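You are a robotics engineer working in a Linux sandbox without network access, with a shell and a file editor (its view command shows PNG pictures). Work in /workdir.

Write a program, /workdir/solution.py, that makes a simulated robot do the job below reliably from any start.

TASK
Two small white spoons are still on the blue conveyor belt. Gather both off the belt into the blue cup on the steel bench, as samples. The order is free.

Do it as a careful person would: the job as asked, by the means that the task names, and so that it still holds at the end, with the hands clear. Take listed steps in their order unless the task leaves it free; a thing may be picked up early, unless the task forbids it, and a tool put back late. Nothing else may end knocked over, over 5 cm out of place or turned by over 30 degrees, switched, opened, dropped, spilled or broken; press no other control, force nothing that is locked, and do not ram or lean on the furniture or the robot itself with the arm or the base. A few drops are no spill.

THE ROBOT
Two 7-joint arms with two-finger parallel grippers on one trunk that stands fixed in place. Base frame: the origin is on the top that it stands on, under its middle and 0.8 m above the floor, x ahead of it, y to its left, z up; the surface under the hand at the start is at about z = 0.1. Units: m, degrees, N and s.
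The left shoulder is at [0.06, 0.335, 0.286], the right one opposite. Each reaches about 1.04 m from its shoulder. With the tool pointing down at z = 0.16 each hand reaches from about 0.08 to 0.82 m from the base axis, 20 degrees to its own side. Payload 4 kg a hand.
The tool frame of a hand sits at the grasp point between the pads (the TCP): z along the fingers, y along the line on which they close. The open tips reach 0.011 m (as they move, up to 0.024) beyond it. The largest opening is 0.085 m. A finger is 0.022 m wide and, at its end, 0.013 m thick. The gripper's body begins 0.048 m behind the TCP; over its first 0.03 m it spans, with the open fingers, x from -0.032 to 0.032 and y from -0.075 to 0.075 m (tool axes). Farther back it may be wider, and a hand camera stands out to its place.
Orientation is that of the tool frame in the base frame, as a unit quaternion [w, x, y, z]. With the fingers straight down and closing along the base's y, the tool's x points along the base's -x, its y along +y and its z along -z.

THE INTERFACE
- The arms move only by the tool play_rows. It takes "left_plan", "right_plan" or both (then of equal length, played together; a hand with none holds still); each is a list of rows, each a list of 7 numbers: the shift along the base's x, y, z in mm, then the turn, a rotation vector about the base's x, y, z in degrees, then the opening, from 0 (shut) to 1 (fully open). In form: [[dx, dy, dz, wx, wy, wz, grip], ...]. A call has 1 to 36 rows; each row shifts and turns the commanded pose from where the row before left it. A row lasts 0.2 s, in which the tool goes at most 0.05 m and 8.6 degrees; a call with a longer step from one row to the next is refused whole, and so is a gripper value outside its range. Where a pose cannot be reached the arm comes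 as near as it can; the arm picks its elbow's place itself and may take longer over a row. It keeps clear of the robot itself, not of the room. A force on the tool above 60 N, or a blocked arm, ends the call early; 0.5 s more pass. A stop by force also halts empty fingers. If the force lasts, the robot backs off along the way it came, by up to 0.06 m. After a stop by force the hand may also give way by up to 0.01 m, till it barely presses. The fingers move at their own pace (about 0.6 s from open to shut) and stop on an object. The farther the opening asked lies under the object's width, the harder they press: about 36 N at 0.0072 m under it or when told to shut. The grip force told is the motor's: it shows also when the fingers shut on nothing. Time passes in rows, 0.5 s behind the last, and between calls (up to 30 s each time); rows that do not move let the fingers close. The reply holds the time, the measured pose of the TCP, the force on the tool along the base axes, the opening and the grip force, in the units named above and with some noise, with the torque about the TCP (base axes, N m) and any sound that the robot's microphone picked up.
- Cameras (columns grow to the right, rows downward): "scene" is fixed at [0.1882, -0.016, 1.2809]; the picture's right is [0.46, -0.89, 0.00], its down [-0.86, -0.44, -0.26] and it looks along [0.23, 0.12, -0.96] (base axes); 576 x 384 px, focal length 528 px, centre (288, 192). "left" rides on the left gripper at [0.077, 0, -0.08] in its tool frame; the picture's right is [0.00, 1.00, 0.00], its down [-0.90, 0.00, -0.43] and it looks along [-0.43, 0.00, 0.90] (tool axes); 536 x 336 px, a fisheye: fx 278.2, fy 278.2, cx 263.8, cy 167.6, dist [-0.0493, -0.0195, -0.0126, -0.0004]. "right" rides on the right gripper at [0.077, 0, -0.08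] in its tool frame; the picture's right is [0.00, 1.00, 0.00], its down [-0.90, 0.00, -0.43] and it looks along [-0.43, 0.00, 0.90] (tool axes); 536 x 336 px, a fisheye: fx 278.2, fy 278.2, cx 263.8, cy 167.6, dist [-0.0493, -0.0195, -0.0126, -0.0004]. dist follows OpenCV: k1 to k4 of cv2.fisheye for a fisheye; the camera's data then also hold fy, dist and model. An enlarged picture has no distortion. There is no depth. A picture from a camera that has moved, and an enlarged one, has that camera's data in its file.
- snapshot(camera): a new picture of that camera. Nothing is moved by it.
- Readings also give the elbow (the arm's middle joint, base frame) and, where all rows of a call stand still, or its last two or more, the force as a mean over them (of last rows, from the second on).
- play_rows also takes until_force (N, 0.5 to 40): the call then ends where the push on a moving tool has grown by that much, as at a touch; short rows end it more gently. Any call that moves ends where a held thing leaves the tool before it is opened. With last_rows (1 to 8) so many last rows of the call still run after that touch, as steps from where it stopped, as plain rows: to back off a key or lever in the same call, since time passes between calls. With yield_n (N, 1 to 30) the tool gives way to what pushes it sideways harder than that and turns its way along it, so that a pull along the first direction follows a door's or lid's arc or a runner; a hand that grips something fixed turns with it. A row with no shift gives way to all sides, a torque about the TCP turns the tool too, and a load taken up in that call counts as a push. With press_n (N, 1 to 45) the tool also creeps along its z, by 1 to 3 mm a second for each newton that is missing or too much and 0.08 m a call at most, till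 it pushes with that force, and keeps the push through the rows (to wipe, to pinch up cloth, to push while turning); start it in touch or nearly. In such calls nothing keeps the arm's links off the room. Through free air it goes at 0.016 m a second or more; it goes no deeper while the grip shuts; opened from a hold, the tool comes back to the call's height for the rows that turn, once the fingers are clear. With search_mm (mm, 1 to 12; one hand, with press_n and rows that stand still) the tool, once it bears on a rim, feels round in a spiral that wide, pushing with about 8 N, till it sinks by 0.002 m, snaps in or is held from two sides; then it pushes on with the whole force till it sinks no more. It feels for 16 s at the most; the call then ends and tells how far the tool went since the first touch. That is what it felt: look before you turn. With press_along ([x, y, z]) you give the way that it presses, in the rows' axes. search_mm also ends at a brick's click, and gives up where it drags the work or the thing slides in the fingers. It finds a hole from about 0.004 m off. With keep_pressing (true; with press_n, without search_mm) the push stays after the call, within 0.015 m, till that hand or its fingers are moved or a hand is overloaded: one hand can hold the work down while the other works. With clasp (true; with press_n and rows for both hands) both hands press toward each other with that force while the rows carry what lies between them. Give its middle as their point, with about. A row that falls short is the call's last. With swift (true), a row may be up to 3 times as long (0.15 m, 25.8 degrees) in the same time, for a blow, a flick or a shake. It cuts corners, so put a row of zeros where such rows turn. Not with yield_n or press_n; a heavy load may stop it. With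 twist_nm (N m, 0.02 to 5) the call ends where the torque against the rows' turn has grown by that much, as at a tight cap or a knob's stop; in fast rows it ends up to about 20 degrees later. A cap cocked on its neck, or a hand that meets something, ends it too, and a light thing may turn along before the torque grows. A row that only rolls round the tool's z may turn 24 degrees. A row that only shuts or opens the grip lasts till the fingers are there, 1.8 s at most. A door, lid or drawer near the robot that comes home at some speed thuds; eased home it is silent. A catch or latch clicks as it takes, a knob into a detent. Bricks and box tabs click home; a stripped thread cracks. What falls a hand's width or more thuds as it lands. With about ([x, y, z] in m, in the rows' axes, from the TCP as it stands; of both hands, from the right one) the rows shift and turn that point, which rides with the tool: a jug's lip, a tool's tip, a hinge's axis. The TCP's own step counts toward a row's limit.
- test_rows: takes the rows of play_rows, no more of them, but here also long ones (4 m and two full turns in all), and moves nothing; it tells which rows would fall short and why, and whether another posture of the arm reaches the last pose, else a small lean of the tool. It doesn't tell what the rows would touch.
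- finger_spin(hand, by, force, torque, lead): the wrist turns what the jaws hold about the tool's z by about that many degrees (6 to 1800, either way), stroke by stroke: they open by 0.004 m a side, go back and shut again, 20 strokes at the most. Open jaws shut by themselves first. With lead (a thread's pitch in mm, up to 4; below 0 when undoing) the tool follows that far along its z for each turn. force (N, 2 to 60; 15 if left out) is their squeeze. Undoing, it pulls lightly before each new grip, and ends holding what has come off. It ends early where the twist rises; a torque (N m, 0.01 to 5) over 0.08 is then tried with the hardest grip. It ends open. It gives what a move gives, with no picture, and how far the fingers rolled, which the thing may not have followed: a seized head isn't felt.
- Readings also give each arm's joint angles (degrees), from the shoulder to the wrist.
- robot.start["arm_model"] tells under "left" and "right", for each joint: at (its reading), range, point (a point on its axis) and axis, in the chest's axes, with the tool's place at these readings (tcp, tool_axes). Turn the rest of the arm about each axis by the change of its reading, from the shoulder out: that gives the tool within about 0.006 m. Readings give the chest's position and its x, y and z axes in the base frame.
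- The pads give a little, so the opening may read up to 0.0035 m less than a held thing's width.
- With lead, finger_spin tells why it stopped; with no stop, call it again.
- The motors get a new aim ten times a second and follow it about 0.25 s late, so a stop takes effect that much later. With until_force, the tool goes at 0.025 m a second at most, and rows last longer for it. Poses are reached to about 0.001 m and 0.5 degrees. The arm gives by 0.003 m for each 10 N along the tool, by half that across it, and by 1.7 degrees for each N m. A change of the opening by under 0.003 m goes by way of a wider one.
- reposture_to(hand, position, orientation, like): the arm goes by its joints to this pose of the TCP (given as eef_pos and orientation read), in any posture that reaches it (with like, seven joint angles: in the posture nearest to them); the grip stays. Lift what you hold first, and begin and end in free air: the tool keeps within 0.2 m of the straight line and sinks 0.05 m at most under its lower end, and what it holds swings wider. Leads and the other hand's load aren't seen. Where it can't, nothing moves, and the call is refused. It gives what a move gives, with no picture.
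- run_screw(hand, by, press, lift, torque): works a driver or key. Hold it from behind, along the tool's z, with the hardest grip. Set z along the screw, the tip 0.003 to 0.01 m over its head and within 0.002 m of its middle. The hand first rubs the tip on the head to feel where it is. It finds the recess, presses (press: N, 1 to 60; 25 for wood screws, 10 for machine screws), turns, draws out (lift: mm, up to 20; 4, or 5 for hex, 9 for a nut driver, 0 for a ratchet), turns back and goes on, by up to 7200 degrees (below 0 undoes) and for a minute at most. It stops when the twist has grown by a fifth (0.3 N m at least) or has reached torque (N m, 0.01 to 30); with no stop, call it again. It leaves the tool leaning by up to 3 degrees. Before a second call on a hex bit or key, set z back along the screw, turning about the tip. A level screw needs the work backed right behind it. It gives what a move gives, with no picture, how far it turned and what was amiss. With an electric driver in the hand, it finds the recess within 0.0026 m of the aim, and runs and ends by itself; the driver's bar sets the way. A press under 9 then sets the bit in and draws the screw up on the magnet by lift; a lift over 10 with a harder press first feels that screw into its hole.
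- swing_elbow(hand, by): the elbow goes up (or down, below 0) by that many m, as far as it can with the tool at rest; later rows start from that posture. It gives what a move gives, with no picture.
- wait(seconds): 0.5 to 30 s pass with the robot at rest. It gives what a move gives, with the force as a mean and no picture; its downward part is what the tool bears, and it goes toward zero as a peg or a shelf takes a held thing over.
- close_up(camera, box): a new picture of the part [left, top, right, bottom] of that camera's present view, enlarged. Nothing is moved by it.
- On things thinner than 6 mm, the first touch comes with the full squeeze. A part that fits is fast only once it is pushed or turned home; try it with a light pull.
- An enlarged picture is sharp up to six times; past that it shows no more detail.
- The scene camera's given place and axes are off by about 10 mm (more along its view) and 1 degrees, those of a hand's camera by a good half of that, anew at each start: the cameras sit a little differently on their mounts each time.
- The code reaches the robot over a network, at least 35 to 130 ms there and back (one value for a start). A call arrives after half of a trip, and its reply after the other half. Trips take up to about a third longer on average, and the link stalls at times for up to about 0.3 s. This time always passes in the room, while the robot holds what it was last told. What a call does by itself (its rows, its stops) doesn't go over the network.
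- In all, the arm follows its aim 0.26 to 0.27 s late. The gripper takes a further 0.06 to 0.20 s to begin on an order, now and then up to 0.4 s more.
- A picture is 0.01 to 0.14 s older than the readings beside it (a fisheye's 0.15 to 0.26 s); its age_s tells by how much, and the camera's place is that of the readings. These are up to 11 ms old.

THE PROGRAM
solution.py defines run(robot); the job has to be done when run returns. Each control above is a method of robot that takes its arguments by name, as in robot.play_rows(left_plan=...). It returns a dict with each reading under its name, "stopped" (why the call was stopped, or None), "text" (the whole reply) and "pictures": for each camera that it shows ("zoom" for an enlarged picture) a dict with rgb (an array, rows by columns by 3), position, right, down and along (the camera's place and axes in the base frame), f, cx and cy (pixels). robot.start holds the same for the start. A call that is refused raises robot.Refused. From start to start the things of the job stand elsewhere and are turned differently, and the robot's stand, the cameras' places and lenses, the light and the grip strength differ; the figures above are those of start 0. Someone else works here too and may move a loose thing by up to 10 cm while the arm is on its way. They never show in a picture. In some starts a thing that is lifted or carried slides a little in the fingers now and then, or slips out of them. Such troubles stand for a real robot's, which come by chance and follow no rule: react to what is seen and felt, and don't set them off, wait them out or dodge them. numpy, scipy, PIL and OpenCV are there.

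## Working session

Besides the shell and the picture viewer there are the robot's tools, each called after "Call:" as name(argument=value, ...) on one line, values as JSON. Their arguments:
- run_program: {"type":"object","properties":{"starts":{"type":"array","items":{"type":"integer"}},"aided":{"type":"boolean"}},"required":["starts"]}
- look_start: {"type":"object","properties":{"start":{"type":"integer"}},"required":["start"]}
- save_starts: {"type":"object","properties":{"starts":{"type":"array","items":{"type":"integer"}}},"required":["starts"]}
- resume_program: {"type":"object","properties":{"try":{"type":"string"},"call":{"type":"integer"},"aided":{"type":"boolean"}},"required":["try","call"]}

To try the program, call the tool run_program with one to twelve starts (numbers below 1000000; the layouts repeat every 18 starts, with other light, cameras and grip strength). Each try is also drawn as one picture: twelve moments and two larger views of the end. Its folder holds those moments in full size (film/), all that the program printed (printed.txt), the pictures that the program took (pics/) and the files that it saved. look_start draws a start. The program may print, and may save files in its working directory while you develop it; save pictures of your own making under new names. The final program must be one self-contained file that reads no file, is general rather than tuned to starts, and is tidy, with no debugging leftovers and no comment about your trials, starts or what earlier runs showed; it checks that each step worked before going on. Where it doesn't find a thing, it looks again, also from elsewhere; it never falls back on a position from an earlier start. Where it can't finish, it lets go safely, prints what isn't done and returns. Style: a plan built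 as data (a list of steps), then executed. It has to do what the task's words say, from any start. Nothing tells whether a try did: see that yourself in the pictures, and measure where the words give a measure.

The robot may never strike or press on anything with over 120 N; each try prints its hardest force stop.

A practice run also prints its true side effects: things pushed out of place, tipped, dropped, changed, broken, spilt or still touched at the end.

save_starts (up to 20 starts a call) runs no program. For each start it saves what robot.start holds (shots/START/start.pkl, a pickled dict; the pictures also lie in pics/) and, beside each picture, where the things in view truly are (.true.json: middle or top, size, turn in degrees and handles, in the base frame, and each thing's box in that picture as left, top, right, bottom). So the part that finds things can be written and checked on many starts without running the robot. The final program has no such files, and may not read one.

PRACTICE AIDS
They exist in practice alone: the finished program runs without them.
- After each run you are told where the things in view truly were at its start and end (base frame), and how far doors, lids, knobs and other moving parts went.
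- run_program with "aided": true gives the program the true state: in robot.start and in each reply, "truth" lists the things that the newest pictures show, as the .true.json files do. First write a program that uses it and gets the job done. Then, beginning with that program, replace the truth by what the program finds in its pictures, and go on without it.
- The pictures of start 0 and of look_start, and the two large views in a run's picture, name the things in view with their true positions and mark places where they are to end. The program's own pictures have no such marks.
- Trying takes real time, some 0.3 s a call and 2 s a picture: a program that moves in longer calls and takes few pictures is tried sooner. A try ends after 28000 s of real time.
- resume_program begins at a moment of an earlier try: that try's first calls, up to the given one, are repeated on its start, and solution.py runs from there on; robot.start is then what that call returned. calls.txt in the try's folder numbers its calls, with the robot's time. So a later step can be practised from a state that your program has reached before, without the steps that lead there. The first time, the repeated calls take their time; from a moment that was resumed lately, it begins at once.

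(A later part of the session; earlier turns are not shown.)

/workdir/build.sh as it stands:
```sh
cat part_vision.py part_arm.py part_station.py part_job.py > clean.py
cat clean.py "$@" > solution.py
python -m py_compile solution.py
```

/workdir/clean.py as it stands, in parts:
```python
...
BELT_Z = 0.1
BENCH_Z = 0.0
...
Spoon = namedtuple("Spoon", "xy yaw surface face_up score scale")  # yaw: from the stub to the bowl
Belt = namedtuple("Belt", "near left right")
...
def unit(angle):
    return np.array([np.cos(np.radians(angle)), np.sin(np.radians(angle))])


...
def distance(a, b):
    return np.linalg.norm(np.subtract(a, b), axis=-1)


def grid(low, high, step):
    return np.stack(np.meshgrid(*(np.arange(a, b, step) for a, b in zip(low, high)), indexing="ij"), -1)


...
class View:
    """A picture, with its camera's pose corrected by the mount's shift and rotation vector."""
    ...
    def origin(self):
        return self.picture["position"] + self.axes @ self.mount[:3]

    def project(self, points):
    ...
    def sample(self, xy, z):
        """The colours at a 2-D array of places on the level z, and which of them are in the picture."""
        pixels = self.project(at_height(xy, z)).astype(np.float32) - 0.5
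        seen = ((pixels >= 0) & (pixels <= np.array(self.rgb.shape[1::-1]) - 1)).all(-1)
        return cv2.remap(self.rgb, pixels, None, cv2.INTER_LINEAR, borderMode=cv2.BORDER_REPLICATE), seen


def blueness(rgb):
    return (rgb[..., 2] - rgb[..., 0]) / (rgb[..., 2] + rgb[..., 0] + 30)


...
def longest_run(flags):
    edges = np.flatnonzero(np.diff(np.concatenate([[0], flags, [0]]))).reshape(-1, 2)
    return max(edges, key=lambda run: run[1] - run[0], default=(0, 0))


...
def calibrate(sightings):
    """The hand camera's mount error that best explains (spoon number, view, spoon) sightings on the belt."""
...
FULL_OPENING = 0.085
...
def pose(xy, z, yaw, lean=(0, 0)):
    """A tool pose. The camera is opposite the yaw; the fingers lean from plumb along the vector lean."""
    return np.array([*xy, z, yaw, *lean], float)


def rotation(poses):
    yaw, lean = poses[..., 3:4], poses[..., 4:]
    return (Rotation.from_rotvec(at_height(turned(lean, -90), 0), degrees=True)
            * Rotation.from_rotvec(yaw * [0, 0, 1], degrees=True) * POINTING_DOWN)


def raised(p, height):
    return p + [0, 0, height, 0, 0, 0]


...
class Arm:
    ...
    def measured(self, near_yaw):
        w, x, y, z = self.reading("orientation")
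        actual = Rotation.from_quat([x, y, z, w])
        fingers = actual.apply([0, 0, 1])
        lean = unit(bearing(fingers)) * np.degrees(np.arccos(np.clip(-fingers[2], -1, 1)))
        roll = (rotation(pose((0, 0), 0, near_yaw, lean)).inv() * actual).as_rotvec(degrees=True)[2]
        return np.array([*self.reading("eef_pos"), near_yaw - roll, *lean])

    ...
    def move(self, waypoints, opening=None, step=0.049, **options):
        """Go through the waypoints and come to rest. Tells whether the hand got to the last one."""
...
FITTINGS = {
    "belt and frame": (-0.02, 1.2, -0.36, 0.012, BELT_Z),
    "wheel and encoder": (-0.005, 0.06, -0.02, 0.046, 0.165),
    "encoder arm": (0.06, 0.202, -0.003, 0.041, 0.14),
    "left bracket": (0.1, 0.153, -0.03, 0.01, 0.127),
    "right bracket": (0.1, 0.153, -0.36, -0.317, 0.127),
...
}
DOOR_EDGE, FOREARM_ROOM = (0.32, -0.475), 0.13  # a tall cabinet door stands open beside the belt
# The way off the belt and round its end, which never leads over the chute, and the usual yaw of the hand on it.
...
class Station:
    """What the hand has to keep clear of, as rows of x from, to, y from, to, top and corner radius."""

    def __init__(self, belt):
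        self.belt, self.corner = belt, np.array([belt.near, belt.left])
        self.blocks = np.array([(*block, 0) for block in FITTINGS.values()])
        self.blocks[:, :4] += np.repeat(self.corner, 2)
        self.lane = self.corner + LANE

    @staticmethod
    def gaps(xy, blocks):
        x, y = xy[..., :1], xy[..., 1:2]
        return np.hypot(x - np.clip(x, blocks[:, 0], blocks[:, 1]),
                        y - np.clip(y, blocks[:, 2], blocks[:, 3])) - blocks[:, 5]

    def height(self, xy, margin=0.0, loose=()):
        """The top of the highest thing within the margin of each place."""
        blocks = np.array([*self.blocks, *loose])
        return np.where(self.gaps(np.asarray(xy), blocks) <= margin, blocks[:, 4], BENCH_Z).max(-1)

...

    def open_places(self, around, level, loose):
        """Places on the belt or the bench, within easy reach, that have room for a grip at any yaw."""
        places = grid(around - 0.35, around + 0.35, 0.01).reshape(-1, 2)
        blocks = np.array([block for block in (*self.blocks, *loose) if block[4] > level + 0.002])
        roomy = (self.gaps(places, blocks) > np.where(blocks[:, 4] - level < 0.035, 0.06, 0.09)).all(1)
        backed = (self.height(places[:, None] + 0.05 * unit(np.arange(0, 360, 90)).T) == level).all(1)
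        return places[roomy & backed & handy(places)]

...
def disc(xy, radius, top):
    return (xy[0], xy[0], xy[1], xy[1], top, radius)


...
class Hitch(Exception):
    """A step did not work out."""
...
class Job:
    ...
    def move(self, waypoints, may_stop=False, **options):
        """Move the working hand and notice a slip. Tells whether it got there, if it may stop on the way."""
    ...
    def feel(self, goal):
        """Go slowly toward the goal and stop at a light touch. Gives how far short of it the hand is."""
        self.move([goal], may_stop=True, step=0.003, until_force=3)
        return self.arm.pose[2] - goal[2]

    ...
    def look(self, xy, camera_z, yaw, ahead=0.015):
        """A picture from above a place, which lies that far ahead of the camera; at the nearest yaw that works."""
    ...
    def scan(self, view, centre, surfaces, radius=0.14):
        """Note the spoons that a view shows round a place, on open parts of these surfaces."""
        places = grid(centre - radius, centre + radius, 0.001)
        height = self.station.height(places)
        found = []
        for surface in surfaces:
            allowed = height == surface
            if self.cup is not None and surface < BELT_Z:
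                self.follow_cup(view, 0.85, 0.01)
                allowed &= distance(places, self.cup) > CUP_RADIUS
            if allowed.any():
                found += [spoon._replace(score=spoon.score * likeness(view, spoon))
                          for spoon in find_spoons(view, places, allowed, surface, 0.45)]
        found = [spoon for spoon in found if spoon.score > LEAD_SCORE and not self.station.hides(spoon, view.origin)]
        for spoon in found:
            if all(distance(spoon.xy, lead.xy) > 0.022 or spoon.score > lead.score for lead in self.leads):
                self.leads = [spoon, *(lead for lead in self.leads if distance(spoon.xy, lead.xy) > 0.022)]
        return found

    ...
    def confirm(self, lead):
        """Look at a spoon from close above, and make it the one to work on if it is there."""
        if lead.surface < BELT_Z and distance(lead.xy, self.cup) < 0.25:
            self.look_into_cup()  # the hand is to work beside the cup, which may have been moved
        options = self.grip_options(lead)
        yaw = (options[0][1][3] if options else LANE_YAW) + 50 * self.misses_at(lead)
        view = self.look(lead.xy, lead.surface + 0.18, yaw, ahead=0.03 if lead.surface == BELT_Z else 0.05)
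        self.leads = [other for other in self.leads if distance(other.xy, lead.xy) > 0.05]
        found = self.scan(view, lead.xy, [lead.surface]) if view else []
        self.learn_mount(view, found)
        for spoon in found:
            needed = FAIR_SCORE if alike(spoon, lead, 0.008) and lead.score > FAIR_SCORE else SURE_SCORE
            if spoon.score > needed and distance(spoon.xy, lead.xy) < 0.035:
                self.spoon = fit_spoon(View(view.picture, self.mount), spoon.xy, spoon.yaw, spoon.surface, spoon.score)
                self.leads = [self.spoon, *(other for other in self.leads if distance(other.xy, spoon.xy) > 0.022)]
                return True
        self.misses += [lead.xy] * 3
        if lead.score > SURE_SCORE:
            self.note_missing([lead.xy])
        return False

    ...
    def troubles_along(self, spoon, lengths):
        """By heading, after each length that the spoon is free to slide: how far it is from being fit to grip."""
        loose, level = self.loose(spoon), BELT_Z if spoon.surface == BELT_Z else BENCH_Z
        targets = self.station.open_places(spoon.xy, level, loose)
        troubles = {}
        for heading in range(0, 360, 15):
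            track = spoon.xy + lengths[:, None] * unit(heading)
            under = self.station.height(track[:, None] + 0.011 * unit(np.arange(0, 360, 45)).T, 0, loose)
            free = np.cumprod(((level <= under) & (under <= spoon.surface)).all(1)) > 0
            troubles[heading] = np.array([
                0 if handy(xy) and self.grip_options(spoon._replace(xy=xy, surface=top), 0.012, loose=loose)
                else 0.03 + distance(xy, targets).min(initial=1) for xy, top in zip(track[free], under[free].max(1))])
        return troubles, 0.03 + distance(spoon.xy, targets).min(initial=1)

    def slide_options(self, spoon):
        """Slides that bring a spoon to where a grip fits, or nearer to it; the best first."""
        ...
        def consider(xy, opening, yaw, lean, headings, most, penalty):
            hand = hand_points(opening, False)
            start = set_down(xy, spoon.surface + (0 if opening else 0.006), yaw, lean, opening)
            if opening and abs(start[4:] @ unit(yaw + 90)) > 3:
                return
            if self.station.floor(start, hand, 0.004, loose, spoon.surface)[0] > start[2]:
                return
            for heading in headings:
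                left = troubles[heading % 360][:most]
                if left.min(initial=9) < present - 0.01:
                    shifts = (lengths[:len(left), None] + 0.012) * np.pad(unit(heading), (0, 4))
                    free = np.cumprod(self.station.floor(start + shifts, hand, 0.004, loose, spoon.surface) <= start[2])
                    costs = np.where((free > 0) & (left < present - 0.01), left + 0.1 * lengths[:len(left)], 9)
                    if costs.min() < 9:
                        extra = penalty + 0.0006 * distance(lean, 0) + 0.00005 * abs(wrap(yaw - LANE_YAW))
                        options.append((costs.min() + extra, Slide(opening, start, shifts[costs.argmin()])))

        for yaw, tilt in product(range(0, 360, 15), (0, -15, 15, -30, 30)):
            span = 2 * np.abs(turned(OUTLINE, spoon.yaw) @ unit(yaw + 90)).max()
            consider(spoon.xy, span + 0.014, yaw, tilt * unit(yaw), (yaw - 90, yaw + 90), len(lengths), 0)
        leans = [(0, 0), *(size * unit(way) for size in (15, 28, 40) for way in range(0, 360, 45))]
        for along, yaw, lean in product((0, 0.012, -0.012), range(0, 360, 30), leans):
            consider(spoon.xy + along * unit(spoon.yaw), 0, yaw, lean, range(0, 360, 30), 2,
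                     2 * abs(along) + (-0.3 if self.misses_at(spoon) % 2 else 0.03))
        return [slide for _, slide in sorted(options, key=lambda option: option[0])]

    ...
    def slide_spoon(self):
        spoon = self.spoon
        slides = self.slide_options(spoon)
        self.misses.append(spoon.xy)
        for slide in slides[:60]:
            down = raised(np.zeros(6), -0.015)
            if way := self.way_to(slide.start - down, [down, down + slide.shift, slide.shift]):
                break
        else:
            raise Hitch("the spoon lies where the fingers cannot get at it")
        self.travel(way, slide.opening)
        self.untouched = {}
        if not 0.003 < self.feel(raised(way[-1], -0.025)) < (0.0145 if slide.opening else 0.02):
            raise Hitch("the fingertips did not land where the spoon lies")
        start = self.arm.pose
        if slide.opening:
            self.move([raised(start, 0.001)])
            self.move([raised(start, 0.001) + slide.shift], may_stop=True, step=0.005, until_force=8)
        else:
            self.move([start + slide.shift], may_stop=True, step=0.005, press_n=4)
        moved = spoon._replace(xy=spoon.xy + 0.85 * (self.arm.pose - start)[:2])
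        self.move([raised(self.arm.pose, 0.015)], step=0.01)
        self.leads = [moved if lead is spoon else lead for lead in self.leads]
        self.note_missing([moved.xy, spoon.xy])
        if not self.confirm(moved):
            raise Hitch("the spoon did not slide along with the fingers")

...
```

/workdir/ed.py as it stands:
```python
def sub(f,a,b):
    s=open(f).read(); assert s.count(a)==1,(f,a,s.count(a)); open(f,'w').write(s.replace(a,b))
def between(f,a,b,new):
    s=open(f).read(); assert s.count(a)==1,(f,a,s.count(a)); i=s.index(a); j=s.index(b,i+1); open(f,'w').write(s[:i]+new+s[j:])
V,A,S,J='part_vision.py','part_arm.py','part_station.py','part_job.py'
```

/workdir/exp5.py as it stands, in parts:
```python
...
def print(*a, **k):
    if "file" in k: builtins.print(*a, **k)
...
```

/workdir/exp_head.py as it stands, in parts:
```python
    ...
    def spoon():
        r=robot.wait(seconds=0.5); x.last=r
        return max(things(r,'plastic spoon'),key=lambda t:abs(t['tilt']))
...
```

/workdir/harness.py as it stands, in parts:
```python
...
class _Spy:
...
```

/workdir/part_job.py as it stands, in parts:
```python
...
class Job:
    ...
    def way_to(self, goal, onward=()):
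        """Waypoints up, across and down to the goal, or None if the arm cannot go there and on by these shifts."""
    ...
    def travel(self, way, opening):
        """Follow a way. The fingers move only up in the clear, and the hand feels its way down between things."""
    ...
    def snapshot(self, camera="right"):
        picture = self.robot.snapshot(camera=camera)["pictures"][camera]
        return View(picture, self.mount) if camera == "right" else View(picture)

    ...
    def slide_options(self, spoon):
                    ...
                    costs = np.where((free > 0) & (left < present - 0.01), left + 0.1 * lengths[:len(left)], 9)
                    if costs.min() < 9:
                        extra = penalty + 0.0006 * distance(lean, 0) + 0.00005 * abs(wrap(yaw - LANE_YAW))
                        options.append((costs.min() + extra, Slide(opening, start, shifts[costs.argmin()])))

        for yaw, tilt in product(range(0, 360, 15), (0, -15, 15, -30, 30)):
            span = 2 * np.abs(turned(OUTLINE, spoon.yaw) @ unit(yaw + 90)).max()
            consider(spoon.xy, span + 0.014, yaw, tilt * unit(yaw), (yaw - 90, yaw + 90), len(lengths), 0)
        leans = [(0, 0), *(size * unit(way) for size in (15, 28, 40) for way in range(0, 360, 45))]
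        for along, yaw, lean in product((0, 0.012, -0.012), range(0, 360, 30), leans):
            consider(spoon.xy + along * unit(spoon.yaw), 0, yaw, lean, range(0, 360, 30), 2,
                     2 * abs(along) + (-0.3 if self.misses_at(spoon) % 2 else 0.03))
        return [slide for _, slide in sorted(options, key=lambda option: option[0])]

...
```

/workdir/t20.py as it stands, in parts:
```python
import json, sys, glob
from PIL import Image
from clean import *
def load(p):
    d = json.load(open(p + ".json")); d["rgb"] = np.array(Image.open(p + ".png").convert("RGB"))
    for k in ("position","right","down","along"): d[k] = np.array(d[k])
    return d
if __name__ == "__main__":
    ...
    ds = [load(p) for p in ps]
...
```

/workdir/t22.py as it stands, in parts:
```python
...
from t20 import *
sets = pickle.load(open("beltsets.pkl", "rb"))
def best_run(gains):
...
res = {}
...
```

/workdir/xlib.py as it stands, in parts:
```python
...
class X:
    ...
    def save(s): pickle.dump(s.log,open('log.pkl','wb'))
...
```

```bash
cd /workdir && cat >> t22.py <<'E'
print()
for i, (r, _) in enumerate(res[(1, "old")]):
    rows = [res[(1, k)][i][1] * 1000 for k in ("old", (0.4, 0.3, 0), (0.5, 0.45, 1))]
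    if max(np.abs(x).max() for x in rows) > 13: print(r[5:], *rows)
ims = []
for r, wh, a, b in sets:
    if r[5:] in ("014_start3", "018_start16", "014_start1", "010_start12"):
        ims.append(np.hstack([cv2.resize(d["rgb"], (402, 252), interpolation=cv2.INTER_AREA) for d in b]))
Image.fromarray(np.vstack(ims)).save("m.png")
E
python t22.py | tail -n +13
```

```text
008_start0 [80.  4.  4.] [46.  4.  4.] [132.   4.   4.]
008_start1 [-20.   8.  -8.] [-20.   8.  -8.] [-20.   8. -10.]
008_start3 [14.  6.  6.] [14.  6.  6.] [16.  6.  6.]
008_start4 [-20.  10.   0.] [-20.  10.   0.] [-14.  12.  -2.]
010_start1 [-16.   8. -10.] [-16.   8. -10.] [-22.   8. -12.]
010_start12 [   0. -124.   -2.] [   0. -124.   -2.] [  -2. -130.    0.]
011_start4 [ -2.   0. -20.] [ -4.   0. -20.] [ -2.   0. -18.]
012_start1 [-12.   6.  -6.] [-12.   6.  -6.] [-14.   8.  -8.]
013_start1 [-12.   6.  -6.] [-12.   6.  -6.] [-14.   8.  -8.]
013_start16 [  -6. -102.   -8.] [  -6. -102.   -8.] [-6.  0. -8.]
014_start1 [-14.   8.  -6.] [-26.   8.  -6.] [-14.   8.  -6.]
014_start3 [126. -76.   6.] [ 16. -76.  -2.] [ 20. -76.  -4.]
015_start4 [-8. 10.  2.] [-10.  10.   2.] [-14.  10.   0.]
016_start6 [172. -44.   0.] [172. -44.   0.] [178.  -8.  -2.]
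018_start16 [ -6. -90.  -6.] [ -6. -90.  -6.] [-6.  0. -8.]
019_start110 [ -6.  -2. -10.] [ -8.  -2. -10.] [ -8.   8. -16.]
019_start112 [16.  6.  8.] [6. 6. 8.] [ 4. 12.  8.]
020_start117 [ 4.  4. -6.] [-2.  4. -6.] [ -4.  18. -12.]
020_start122 [  2.   0. -12.] [  2.   0. -12.] [ -6.  12. -14.]
020_start124 [10. 16.  4.] [-2. 16.  4.] [-4. 16.  2.]
024_start136 [-10.  -4. -18.] [-10.  -4. -18.] [-10.  -4. -20.]
024_start143 [116.   4.  -8.] [-2.  4. -8.] [ -4.   4. -10.]
```

View /workdir/m.png

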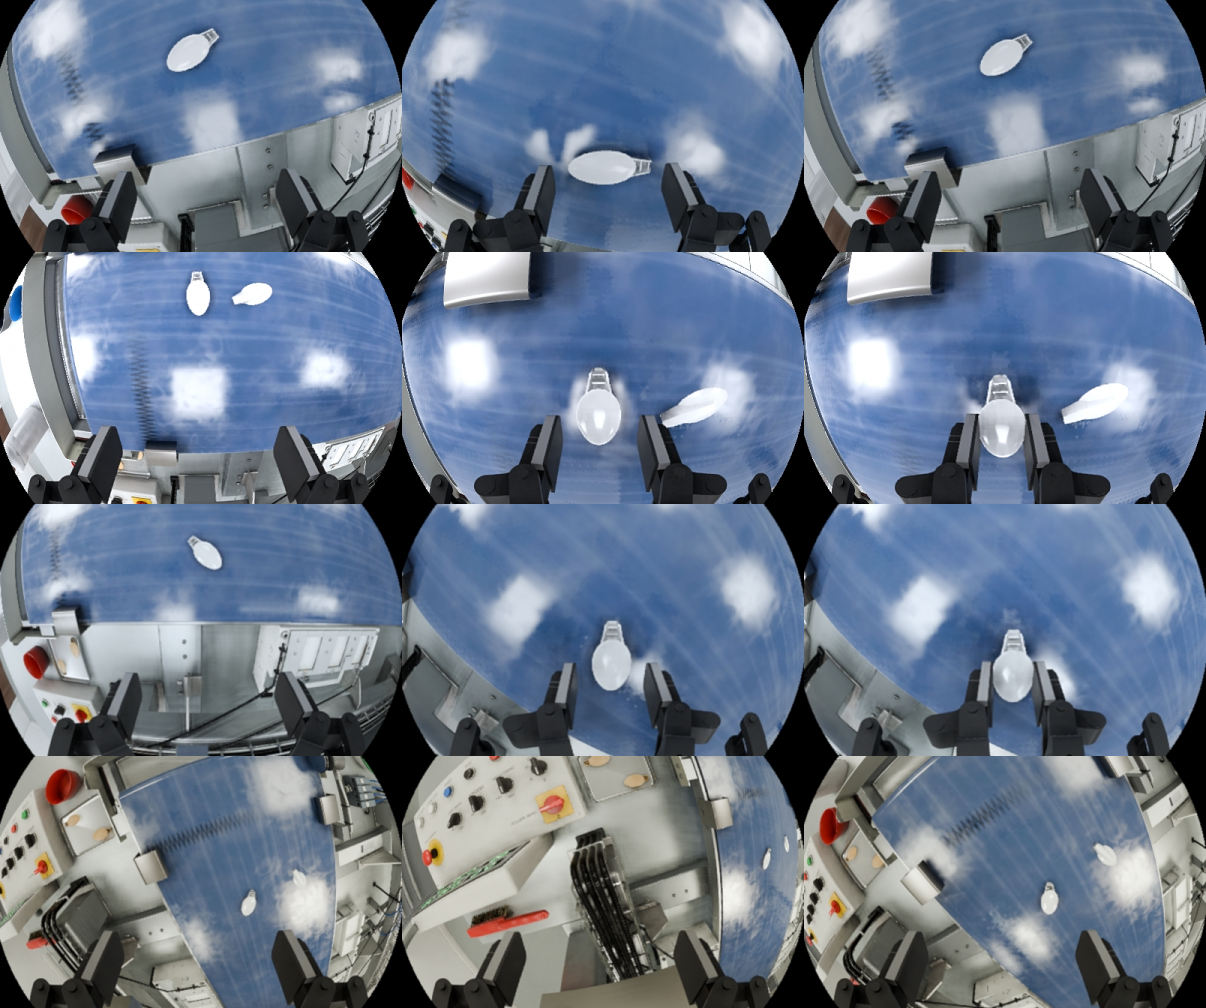

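```bash
cd /workdir && python - <<'E'
from ed import *
between(V,'def longest_run(flags):','def calibrate(','''def best_run(gains):
    """The stretch of indices with the greatest sum, which bridges short dips."""
    sums = np.concatenate([[0], np.cumsum(gains)])
    last = (sums - np.minimum.accumulate(sums)).argmax()
    return sums[:last + 1].argmin(), last


def find_belt(views):
    """The wide blue band that runs away from the robot, or None. Blue in one view is enough, as glare wanders."""
    step = 0.002
    places = grid((0.1, -1.0), (0.9, 0.8), step)
    blue, seen = np.zeros((2, *places.shape[:2]), bool)
    for view in views:
        rgb, shown = view.sample(places, BELT_Z)
        shown &= rgb.max(-1) > 70
        blue |= shown & (blueness(rgb) > 0.1)
        seen |= shown
    gains = blue - 0.45 * seen
    first, last = best_run(gains[places[:, 0, 0] > 0.5].sum(0) - 15)
    if not 0.2 < (last - first) * step < 0.5:
        return None
    near = best_run(gains[:, first:last].sum(1) - 1)[0]
    return Belt(places[near, 0, 0], places[0, last - 1, 1] + step / 2, places[0, first, 1] - step / 2)


''')
E
sh build.sh; python - <<'E'
import pickle,glob
from t20 import *
np.set_printoptions(precision=1, suppress=True, linewidth=200)
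sets = pickle.load(open("beltsets.pkl", "rb"))
for k in (0,1):
    E=np.array([np.array(find_belt([View(d) for d in s[2+k]]) or [np.nan]*3)-[s[1][0]-.029,s[1][1]+.011,s[1][1]-.337] for s in sets if int(s[0][5:8])>=19 or not k])*1000
    print(len(E),np.median(E,0),E.min(0),E.max(0))
ps = sorted(p[:-4] for p in glob.glob("runs/024_start132/pics/*right.png"))
T=np.array([0.302,0.09,0.004]); out=[]
for p in ps[14:]:
    d=load(p); v=View(d); q=v.project(T)
    if 30<q[0]<506 and 30<q[1]<306 and distance(v.origin[:2],T[:2])<0.25:
        x,y=q.astype(int); im=cv2.resize(d["rgb"][y-30:y+30,x-30:x+30],(240,240),interpolation=cv2.INTER_CUBIC)
        cv2.putText(im,"%s %.2f %.2f %.2f"%(p[-9:-6],*(v.origin-[0.286,0.055,0])),(2,14),0,0.5,(255,0,0),1); out.append(im)
print(len(out)); out=out[:18]; out+=[out[0]*0]*(-len(out)%6)
Image.fromarray(np.vstack([np.hstack(out[i:i+6]) for i in range(0,len(out),6)])).save("m.png")
E
```

```text
56 [-25.   9.  -4.] [-78.  -6. -20.] [ 4. 30.  8.]
26 [ 0.  4. -3.] [-12.  -4. -20.] [10. 18. 12.]
19
```

View /workdir/m.png

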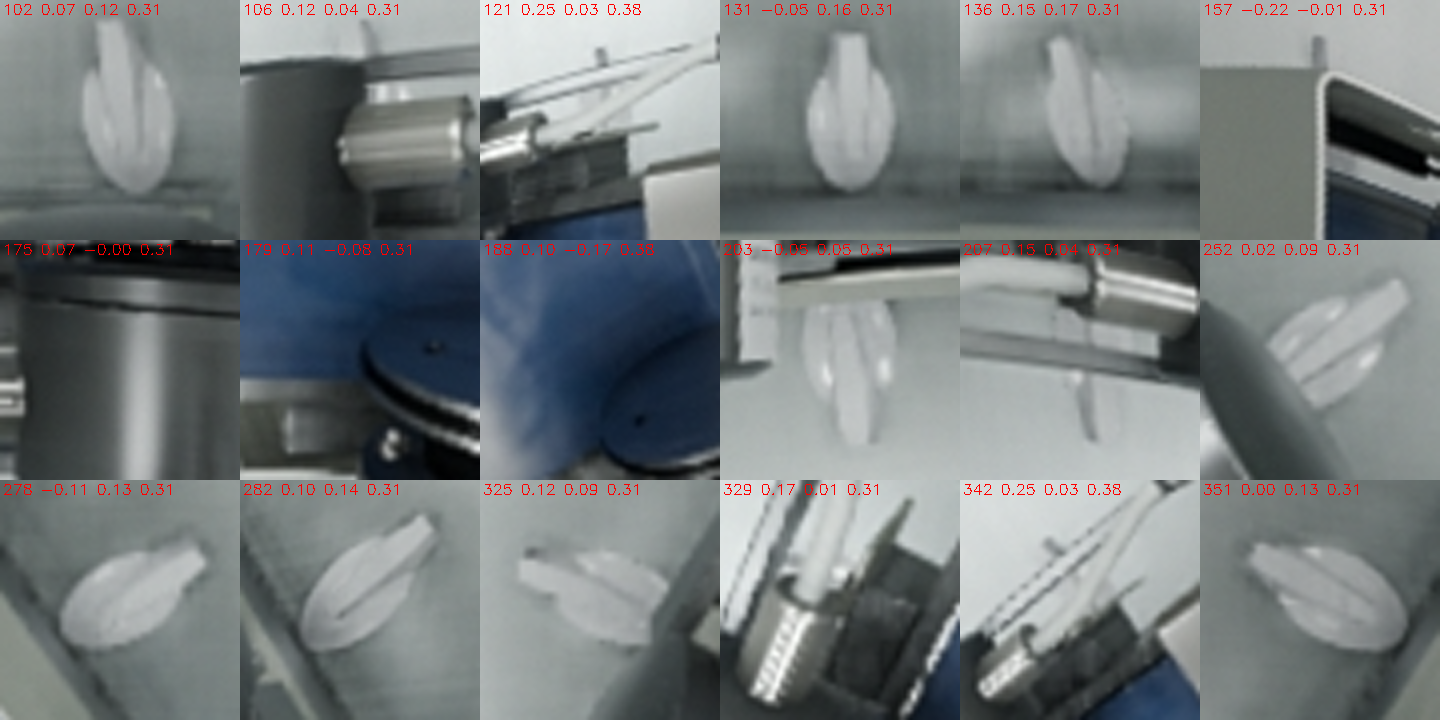

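```bash
cd /workdir && cat > exp6.py <<'E'

def run(robot):
    import pickle
    np.set_printoptions(precision=4, suppress=True, linewidth=200)
    job = Job(robot); job.arm.pose = job.arm.measured(-90)
    job.station = Station(Belt(0.286, 0.055, -0.293)); job.cup = np.array([0.049, 0.209])
    out = []
    for p in (pose((0.26, 0.2), 0.17, -90, (0, -30)), pose((0.2, 0.16), 0.15, -40, 35 * unit(-40))):
        way = job.way_to(p); print(way is not None)
        if way: job.travel(way, FULL_OPENING); out.append(job.snapshot().picture)
    pickle.dump(out, open("pics.pkl", "wb"))
E
sh build.sh exp6.py; grep -n snapshot runs/024_start132/calls.txt | sed -n 14,22p | tr '\n' ';'; ls runs/024_start132/pics/*.png | xargs -n1 basename | sed -n 16,26p | tr '\n' ' '
```

```text
66:66 106.2 s snapshot;70:70 113.9 s snapshot;74:74 121.0 s snapshot;85:85 136.5 s snapshot;89:89 142.0 s snapshot;93:93 148.8 s snapshot;97:97 158.2 s snapshot;101:101 168.1 s snapshot;105:105 178.4 s snapshot;074_right.png 079_right.png 084_right.png 089_right.png 102_right.png 106_right.png 111_right.png 116_right.png 121_right.png 126_right.png 131_right.png 
```

Call:
resume_program(try="024_start132", call=85, aided=true)

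```text
start 132: the program ran to its end; ended at 137 s after 2 calls; force stops 0; side effects: none; picture: runs/025_start132/film.png
truly, at the start (base frame, m): plastic spoon middle [0.538, -0.038, 0.103], turned 22.0 degrees; sample cup middle [0.049, 0.209, 0.028], turned -163.0 degrees; plastic spoon middle [0.501, -0.252, 0.103], turned -67.0 degrees; encoder arm middle [0.331, 0.081, 0.129], turned to -0.0 degrees (shut 0.0, open 100.0); measuring wheel middle [0.315, 0.044, 0.132], turned to -0.0 degrees (shut 0.0, open 360.0); pressure knob middle [0.5, 0.484, 0.232], turned to 180.0 degrees (shut 0.0, open 180.0); tub lid middle [0.3, 0.355, 0.056], turned -90.0 degrees; batch tub middle [0.3, 0.355, 0.029], turned -90.0 degrees; catch tray middle [0.254, -0.121, 0.025], turned -90.0 degrees; sensor cable middle [0.642, -0.453, 0.14]; air hose middle [0.771, 0.325, 0.151]; valve cable middle [0.733, 0.33, 0.088]; scorched spoon middle [0.329, -0.395, 0.007], turned -93.0 degrees; air shut-off valve middle [0.5, 0.55, 0.231], turned to 90.0 degrees (shut 0.0, open 90.0); sensor cable middle [0.811, 0.264, 0.125]; front pusher middle [0.8, 0.218, 0.072], slid to 0.0 (shut 0.0, open 0.06)
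truly, at the end (base frame, m): plastic spoon middle [0.038, 0.217, 0.011], turned 51.0 degrees; sample cup middle [0.049, 0.209, 0.028], turned -163.0 degrees; plastic spoon middle [0.047, 0.208, 0.008], turned 54.0 degrees; air shut-off valve middle [0.5, 0.55, 0.231], turned to 90.0 degrees (shut 0.0, open 90.0); tare key middle [0.162, 0.457, 0.036], slid to -0.0 (shut 0.0, open 0.002); tub lid middle [0.3, 0.355, 0.056], turned -90.0 degrees; pressure knob middle [0.5, 0.484, 0.232], turned to 180.0 degrees (shut 0.0, open 180.0); encoder arm middle [0.331, 0.081, 0.129], turned to -0.0 degrees (shut 0.0, open 100.0); spray bottle trigger middle [0.518, 0.734, 0.225], turned to -0.0 degrees (shut 0.0, open 20.0); measuring wheel middle [0.315, 0.044, 0.132], turned to -0.0 degrees (shut 0.0, open 360.0); batch tub middle [0.3, 0.355, 0.029], turned -90.0 degrees; sample tray middle [0.0, 0.5, 0.006], turned -90.0 degrees; bench scale middle [0.23, 0.5, 0.021], turned -90.0 degrees; catch tray middle [0.254, -0.121, 0.025], turned -90.0 degrees; pre-inked stamp middle [0.29, 0.7, 0.038], turned -90.0 degrees; spray bottle middle [0.53, 0.7, 0.135], turned -70.0 degrees
truly, parts that move: encoder arm turns from 0 (shut) to 100 (open) degrees: -0 at the start, -0 to -0 on the way, -0 at the end; measuring wheel turns from 0 (shut) to 360 (open) degrees: -0 at the start, -0 to -0 on the way, -0 at the end; pressure knob turns from 0 (shut) to 180 (open) degrees: 180 at the start, 180 to 180 on the way, 180 at the end; air shut-off valve turns from 0 (shut) to 90 (open) degrees: 90 at the start, 90 to 90 on the way, 90 at the end; front pusher slides from 0 (shut) to 60 (open) mm: 0 at the start, 0 to 0 on the way, 0 at the end; tare key slides from 0 (shut) to 2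 (open) mm: -0 at the start, -0 to -0 on the way, -0 at the end; main switch turns from 0 (shut) to 90 (open) degrees: 90 at the start, 90 to 90 on the way, 90 at the end; speed dial turns from 0 (shut) to 120 (open) degrees: 0 at the start, 0 to 0 on the way, 0 at the end
False
False
```

```bash
cd /workdir && python - <<'E'
from ed import *
sub(S,'''DOOR_EDGE, FOREARM_ROOM''','''UNDERSIDES = {"wheel and encoder": 0.08, "encoder arm": 0.08}  # of those that hang over the bench
DOOR_EDGE, FOREARM_ROOM''')
sub(S,'''as rows of x from, to, y from, to, top and corner radius."""''','''as rows of x from, to, y from, to, top, corner radius and underside."""''')
sub(S,'''        self.blocks = np.array([(*block, 0) for block in FITTINGS.values()])
''','''        self.blocks = np.array([(*block, 0, UNDERSIDES.get(name, -np.inf)) for name, block in FITTINGS.items()])
''')
between(S,'    def height(self','    def open_places','''    def height(self, xy, margin=0.0, loose=(), z=np.inf):
        """The top of the highest thing within the margin of each place, but for those that hang wholly over z."""
        blocks = np.array([*self.blocks, *loose])
        near = (self.gaps(np.asarray(xy), blocks) <= margin) & (blocks[:, 6] <= np.expand_dims(z, -1))
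        return np.where(near, blocks[:, 4], BENCH_Z).max(-1)

    def hides(self, spoon, camera):
        """Whether a fitting stands in the line of sight to a spoon."""
        line = np.linspace([*spoon.xy, spoon.surface + 0.004], camera, 80)
        return (self.height(line[:, :2], 0.003, z=line[:, 2]) > line[:, 2]).any()

    def floor(self, poses, hand, margin, loose=(), surface=-1.0, beneath=False):
        """The lowest z of each pose at which the hand stays a margin off all that rises over the surface.

        With beneath, what hangs over a part of the hand does not count for that part.
        """
        poses = np.atleast_2d(poses)
        offsets = np.einsum("nij,mj->nmi", rotation(poses).as_matrix(), hand)
        points = poses[:, None, :3] + offsets
        tops = self.height(points[..., :2], margin, loose, points[..., 2] if beneath else np.inf)
        return np.where(tops > surface + 0.002, tops + margin - offsets[..., 2], -1).max(1)

''')
sub(S,"    return (xy[0], xy[0], xy[1], xy[1], top, radius)","    return (xy[0], xy[0], xy[1], xy[1], top, radius, -np.inf)")
sub(J,'''        height = self.station.height(places)
        found = []
        for surface in surfaces:
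            allowed = height == surface
''','''        found = []
        for surface in surfaces:
            allowed = self.station.height(places, z=surface) == surface
''')
sub(J,'''        view = self.look(lead.xy, lead.surface + 0.18, yaw, ahead=0.03 if lead.surface == BELT_Z else 0.05)
''','''        overhung = self.station.height(lead.xy, 0.015) > BELT_Z  # then it shows only from the side
        ahead = 0.03 if lead.surface == BELT_Z else 0.13 if overhung else 0.05
        view = self.look(lead.xy, lead.surface + 0.18, yaw, ahead)
''')
sub(J,'''            under = self.station.height(track[:, None] + 0.011 * unit(np.arange(0, 360, 45)).T, 0, loose)
''','''            under = self.station.height(track[:, None] + 0.011 * unit(np.arange(0, 360, 45)).T, 0, loose, spoon.surface)
''')
sub(J,'''            if self.station.floor(start, hand, 0.004, loose, spoon.surface)[0] > start[2]:
                return
''','''
            def fits(shifts, beneath=not opening):
                return self.station.floor(start + shifts, hand, 0.004, loose, spoon.surface, beneath) <= start[2]

            if not fits(0).all():
                return
''')
sub(J,'''                    free = np.cumprod(self.station.floor(start + shifts, hand, 0.004, loose, spoon.surface) <= start[2])
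                    costs = np.where((free > 0) & (left < present - 0.01), left + 0.1 * lengths[:len(left)], 9)
''','''                    free = (np.cumprod(fits(shifts)) > 0) & fits(shifts, beneath=False)
                    costs = np.where(free & (left < present - 0.01), left + 0.1 * lengths[:len(left)], 9)
''')
sub(J,'''        for slide in slides[:60]:
            down = raised(np.zeros(6), -0.015)
            if way := self.way_to(slide.start - down, [down, down + slide.shift, slide.shift]):
                break
        else:
            raise Hitch("the spoon lies where the fingers cannot get at it")
        self.travel(way, slide.opening)
        self.untouched = {}
        if not 0.003 < self.feel(raised(way[-1], -0.025)) < (0.0145 if slide.opening else 0.02):
''','''        for slide in slides[:60]:
            up, entry = raised(np.zeros(6), 0.015), slide.shift * (slide.opening == 0)
            loop = np.array([np.zeros(6), -up, slide.shift - up, slide.shift])
            if way := self.way_to(slide.start + up + entry, loop - entry):
                break
        else:
            raise Hitch("the spoon lies where the fingers cannot get at it")
        self.travel(way, slide.opening)
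        self.untouched = {}
        if entry.any():  # in from the side, where the drag will end, as something may hang over the spoon
            self.move([way[-1] - entry], step=0.005, until_force=3)
        if not 0.003 < self.feel(raised(way[-1] - entry, -0.025)) < (0.0145 if slide.opening else 0.02):
''')
E
sh build.sh; awk 'length>120{print FILENAME": "FNR": "length}' solution.py
cat > t23.py <<'E'
import time
from clean import *
np.set_printoptions(precision=3, suppress=True, linewidth=200)
j = Job.__new__(Job); j.station = Station(Belt(0.286, 0.055, -0.293)); j.cup = np.array([0.049, 0.209]); j.leads = []; j.in_cup = 1; j.misses = []
for rel, yaw, up in (((0.016, 0.035), -84, False), ((0.016, 0.027), 0, True), ((0.03, 0.045), 30, True), ((0.08, 0.035), 60, False), ((0.12, 0.03), 0, True), ((0.17, 0.04), 0, True), ((-0.05, 0.04), 0, True), ((0.22, 0.04), 0, True)):
    s = Spoon(j.station.corner + rel, yaw, 0.0, up, 0.8, 1); t = time.process_time()
    o = j.slide_options(s); print(rel, len(o), "%.1fs" % (time.process_time() - t))
    for x in o[:3]: print("    ", round(x.opening, 3), x.start - [*j.station.corner, 0, 0, 0, 0], x.shift[:2])
E
python t23.py
```

```text
(0.016, 0.035) 13 3.2s
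     0 [  0.016   0.044   0.031 270.     -0.    -40.   ] [-0.021  0.036]
     0 [  0.01    0.053   0.035 270.     28.284 -28.284] [-0.021  0.036]
     0 [  0.013   0.055   0.035 300.     -0.    -40.   ] [-0.021  0.036]
(0.016, 0.027) 0 3.6s
(0.03, 0.045) 4 3.2s
     0 [  0.03    0.054   0.031 270.     -0.    -40.   ] [-0.036  0.021]
     0 [  0.02    0.048   0.031 270.     -0.    -40.   ] [-0.021  0.036]
     0 [  0.039   0.059   0.035 300.     -0.    -40.   ] [-0.036  0.021]
(0.08, 0.035) 0 2.3s
(0.12, 0.03) 0 3.0s
(0.17, 0.04) 0 3.0s
(-0.05, 0.04) 0 3.4s
(0.22, 0.04) 2 2.7s
     0 [  0.219   0.047   0.033 270.      6.932 -33.316] [-0.013  0.023]
     0 [  0.207   0.048   0.033 270.      6.009 -34.046] [-0.013  0.023]
```

```bash
cd /workdir && nproc && cat > t24.py <<'E'
import sys, time
from multiprocessing import Pool
src = open("clean.py").read()
def mk(sizes, step):
    ns = {}; exec(src.replace("for size in (15, 28, 40) for way in range(0, 360, 45)", f"for size in {sizes} for way in range(0, 360, {step})"), ns); return ns
NS = [mk((15, 28, 40), 45), mk((15, 28, 40, 52), 30)]
def f(a):
    k, x, y, yaw = a; n = NS[k]; np = n["np"]
    j = n["Job"].__new__(n["Job"]); j.station = n["Station"](n["Belt"](0.286, 0.055, -0.293)); j.cup = np.array([0.049, 0.209]); j.leads = []; j.in_cup = 1; j.misses = []
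    s = n["Spoon"](j.station.corner + (x, y), yaw, 0.0, False, 0.8, 1)
    o = j.slide_options(s)
    return "%3d/%-2d" % (len(o), np.hypot(*o[0].start[4:])) if o else "   .  "
xs = [-0.1, -0.06, -0.02, 0.02, 0.06, 0.1, 0.14, 0.18, 0.22]
with Pool(4) as p:
    for k in (0, 1):
        print("set", k, xs)
        for y, yaw in ((0.028, 0), (0.04, 0), (0.04, 90), (0.055, 0)):
            print(y, yaw, *p.map(f, [(k, x, y, yaw) for x in xs]))
E
OMP_NUM_THREADS=1 python t24.py
```

```text
2
set 0 [-0.1, -0.06, -0.02, 0.02, 0.06, 0.1, 0.14, 0.18, 0.22]
0.028 0    .      .      .      .      .      .      .      .      .  
0.04 0 247/30    .     8/40  15/40    .      .      .      .     2/34
0.04 90 269/28  85/28  27/28  17/40    .     2/38   3/36   3/34   5/34
0.055 0 872/15 350/30 176/28  49/28   6/28   6/38   8/36   6/34  17/15
set 1 [-0.1, -0.06, -0.02, 0.02, 0.06, 0.1, 0.14, 0.18, 0.22]
0.028 0  16/52    .      .      .      .      .      .      .      .  
0.04 0 554/30    .    27/40  62/40  10/52    .      .     1/42   5/23
0.04 90 589/28 250/28 131/28  76/40  18/52   2/38   3/36   3/34  12/23
0.055 0 1696/15 867/30 590/28 182/28  42/40   6/38  21/27  12/34  23/25
```

```bash
cd /workdir && python - <<'E'
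from ed import *
sub(J,"for size in (15, 28, 40) for way in range(0, 360, 45))]","for size in (15, 28, 40, 50) for way in range(0, 360, 30))]")
E
cat > exp7.py <<'E'

# ---- practice only: lay the spoon under the encoder, count recoveries
import builtins
def print(*a, **k):
    if "file" in k: builtins.print(*a, **k)
SPOON_COUNT = 1
_places = [(0.016, 0.04), (0.1, 0.045), (-0.02, 0.04)]
_st = dict(); _ev = open("drops.txt", "w")
_carry, _plan = Job.carry_spoon, make_plan
def make_plan(job): return [s._replace(tries=40) if "put" in s.aim else s for s in _plan(job)][:-1]
def carry_spoon(job):
    s = job.robot; rel = job.arm.pose[:2] - job.station.corner
    if _st.get("open"): print("   recovered at", np.round(rel, 3), "t", s.last["time_s"], file=_ev, flush=True); _st["open"] = False
    if not _places: return _carry(job)
    at = _places.pop(0); job.misses = []
    for sl in job.slide_options(Spoon(job.station.corner + at, 90, 0.0, False, 0.8, 1)):
        if abs(sl.start[4:] @ unit(sl.start[3] + 90)) > 12: continue
        if way := job.way_to(raised(sl.start + sl.shift * 1.3, 0.012), [-sl.shift * 1.3]): break
    else: print("no way", at, file=_ev, flush=True); raise Hitch("no way")
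    job.move(way[:3]); job.move(way[3:], step=0.02); job.move([way[-1] - sl.shift * 1.3], may_stop=True, step=0.005, until_force=3)
    job.snapshot()
    job.move([job.arm.pose], opening=job.arm.width + 0.012); job.move([way[-1]], step=0.005, may_stop=True)
    job.trail = [job.station.corner + (0.06, 0.07), job.station.corner + (0.11, 0)]; job.leads = []; job.searches = 0
    print("drop at", at, "t", s.last["time_s"], file=_ev, flush=True); _st["open"] = True; _st["see"] = job.station.corner
    raise Hitch("laid down")
Job.carry_spoon = carry_spoon
_look = Job.look_over_belt
Job.look_over_belt = lambda job, turn=0: [] if _st.get("open") else _look(job, turn)
_scan = Job.scan
Job.scan = lambda job, view, centre, surfaces, radius=0.14: _scan(job, view, centre, [x for x in surfaces if x < BELT_Z or not _st.get("open")], radius)
_snap = _Spy.snapshot
def snapshot(s, **k):
    r = _snap(s, **k)
    if _st.get("open"):
        now = [(np.round(np.array(t["centre"]) - [*_st["see"], 0], 3).tolist(), t["yaw"], t["tilt"]) for t in r.get("truth", []) if t["name"] == "plastic spoon" and t["centre"][2] < 0.09]
        if now != _st.get("was"): print("      ", s.tag, now, file=_ev, flush=True)
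        _st["was"] = now
    return r
_Spy.snapshot = snapshot
E
sh build.sh harness.py exp7.py
```

```text
(no output)
```

Call:
run_program(starts=[17,13], aided=true)

```text
start 17: the program ran to its end; ended at 825 s after 513 calls; force stops 0; side effects: none; picture: runs/026_start17/film.png
truly, at the start (base frame, m): plastic spoon middle [0.538, -0.038, 0.103], turned 22.0 degrees; sample cup middle [0.098, 0.189, 0.028], turned -168.0 degrees; plastic spoon middle [0.412, -0.097, 0.103], turned 144.0 degrees; encoder arm middle [0.331, 0.081, 0.129], turned to -0.0 degrees (shut 0.0, open 100.0); measuring wheel middle [0.315, 0.044, 0.132], turned to -0.0 degrees (shut 0.0, open 360.0); pressure knob middle [0.5, 0.484, 0.232], turned to 180.0 degrees (shut 0.0, open 180.0); catch tray middle [0.254, -0.121, 0.025], turned -90.0 degrees; tub lid middle [0.3, 0.355, 0.056], turned -90.0 degrees; batch tub middle [0.3, 0.355, 0.029], turned -90.0 degrees; air shut-off valve middle [0.5, 0.55, 0.231], turned to 90.0 degrees (shut 0.0, open 90.0); scorched spoon middle [0.329, -0.395, 0.007], turned -93.0 degrees; sensor cable middle [0.642, -0.453, 0.14]; air hose middle [0.771, 0.325, 0.151]; valve cable middle [0.733, 0.33, 0.088]; condensate cup middle [0.5, 0.489, 0.035], turned -90.0 degrees; inspection dish middle [0.295, -0.425, 0.008], turned -90.0 degrees
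truly, at the end (base frame, m): plastic spoon middle [0.499, -0.125, 0.103], turned 23.0 degrees; sample cup middle [0.098, 0.189, 0.028], turned -168.0 degrees; plastic spoon middle [0.221, 0.12, 0.003], turned 133.0 degrees; encoder arm middle [0.331, 0.081, 0.129], turned to -0.0 degrees (shut 0.0, open 100.0); measuring wheel middle [0.315, 0.044, 0.132], turned to -0.0 degrees (shut 0.0, open 360.0); air shut-off valve middle [0.5, 0.55, 0.231], turned to 90.0 degrees (shut 0.0, open 90.0); tub lid middle [0.3, 0.355, 0.056], turned -90.0 degrees; pressure knob middle [0.5, 0.484, 0.232], turned to 180.0 degrees (shut 0.0, open 180.0); batch tub middle [0.3, 0.355, 0.029], turned -90.0 degrees; tare key middle [0.162, 0.457, 0.036], slid to -0.0 (shut 0.0, open 0.002); pre-inked stamp middle [0.29, 0.7, 0.038], turned -90.0 degrees; spray bottle middle [0.53, 0.7, 0.135], turned -70.0 degrees; catch tray middle [0.254, -0.121, 0.025], turned -90.0 degrees; bench scale middle [0.23, 0.5, 0.021], turned -90.0 degrees; marker pen middle [0.34, 0.62, 0.009], turned -10.0 degrees; sponge middle [0.4, 0.7, 0.016]
truly, parts that move: encoder arm turns from 0 (shut) to 100 (open) degrees: -0 at the start, -0 to -0 on the way, -0 at the end; measuring wheel turns from 0 (shut) to 360 (open) degrees: -0 at the start, -0 to -0 on the way, -0 at the end; pressure knob turns from 0 (shut) to 180 (open) degrees: 180 at the start, 180 to 180 on the way, 180 at the end; air shut-off valve turns from 0 (shut) to 90 (open) degrees: 90 at the start, 90 to 90 on the way, 90 at the end; tare key slides from 0 (shut) to 2 (open) mm: -0 at the start, -0 to -0 on the way, -0 at the end; front pusher slides from 0 (shut) to 60 (open) mm: 0 at the start, 0 to 0 on the way, 0 at the end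; spray bottle trigger turns from 0 (shut) to 20 (open) degrees: -0 at the start, -0 to -0 on the way, -0 at the end; start button slides from 0 (shut) to 4 (open) mm: -0 at the start, -0 to -0 on the way, -0 at the end

start 13: the program ran to its end; ended at 381 s after 200 calls; force stops 0; side effects: none; picture: runs/026_start13/film.png
truly, at the start (base frame, m): plastic spoon middle [0.588, -0.388, 0.103], turned 22.0 degrees; sample cup middle [0.199, 0.011, 0.028], turned -21.0 degrees; plastic spoon middle [0.496, -0.368, 0.103], turned 39.0 degrees; pressure knob middle [0.55, 0.134, 0.232], turned to 180.0 degrees (shut 0.0, open 180.0); scorched spoon middle [0.379, -0.745, 0.007], turned -93.0 degrees; catch tray middle [0.304, -0.471, 0.025], turned -90.0 degrees; air shut-off valve middle [0.55, 0.2, 0.231], turned to 90.0 degrees (shut 0.0, open 90.0); inspection dish middle [0.345, -0.775, 0.008], turned -90.0 degrees; encoder arm middle [0.381, -0.268, 0.129], turned to -0.0 degrees (shut 0.0, open 100.0); measuring wheel middle [0.365, -0.306, 0.132], turned to -0.0 degrees (shut 0.0, open 360.0); scorched spoon middle [0.314, -0.806, 0.007], turned 86.0 degrees; tub lid middle [0.35, 0.005, 0.056], turned -90.0 degrees; main switch middle [0.371, -0.905, 0.082], turned to 90.0 degrees (shut 0.0, open 90.0); scrap cup middle [0.225, -0.785, 0.028], turned -90.0 degrees; speed dial middle [0.295, -0.905, 0.083], turned to 0.0 degrees (shut 0.0, open 120.0); sensor cable middle [0.692, -0.803, 0.14]
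truly, at the end (base frame, m): plastic spoon middle [0.206, 0.009, 0.007], turned 1.0 degrees; sample cup middle [0.199, 0.011, 0.028], turned -21.0 degrees; plastic spoon middle [0.427, -0.389, 0.103], turned 38.0 degrees; tub lid middle [0.35, 0.005, 0.056], turned -90.0 degrees; tare key middle [0.212, 0.107, 0.036], slid to -0.0 (shut 0.0, open 0.002); batch tub middle [0.35, 0.005, 0.029], turned -90.0 degrees; encoder arm middle [0.381, -0.268, 0.129], turned to -0.0 degrees (shut 0.0, open 100.0); bench scale middle [0.28, 0.15, 0.021], turned -90.0 degrees; measuring wheel middle [0.365, -0.306, 0.132], turned to -0.0 degrees (shut 0.0, open 360.0); sample tray middle [0.05, 0.15, 0.006], turned -90.0 degrees; pressure knob middle [0.55, 0.134, 0.232], turned to 180.0 degrees (shut 0.0, open 180.0); spray bottle trigger middle [0.567, 0.384, 0.225], turned to -0.0 degrees (shut 0.0, open 20.0); air shut-off valve middle [0.55, 0.2, 0.231], turned to 90.0 degrees (shut 0.0, open 90.0)
truly, parts that move: pressure knob turns from 0 (shut) to 180 (open) degrees: 180 at the start, 180 to 180 on the way, 180 at the end; air shut-off valve turns from 0 (shut) to 90 (open) degrees: 90 at the start, 90 to 90 on the way, 90 at the end; encoder arm turns from 0 (shut) to 100 (open) degrees: -0 at the start, -0 to -0 on the way, -0 at the end; measuring wheel turns from 0 (shut) to 360 (open) degrees: -0 at the start, -0 to -0 on the way, -0 at the end; main switch turns from 0 (shut) to 90 (open) degrees: 90 at the start, 90 to 90 on the way, 90 at the end; speed dial turns from 0 (shut) to 120 (open) degrees: 0 at the start, 0 to 0 on the way, 0 at the end; start button slides from 0 (shut) to 4 (open) mm: -0 at the start, -0 to -0 on the way, -0 at the end; spray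 bottle trigger turns from 0 (shut) to 20 (open) degrees: -0 at the start, -0 to -0 on the way, -0 at the end
```

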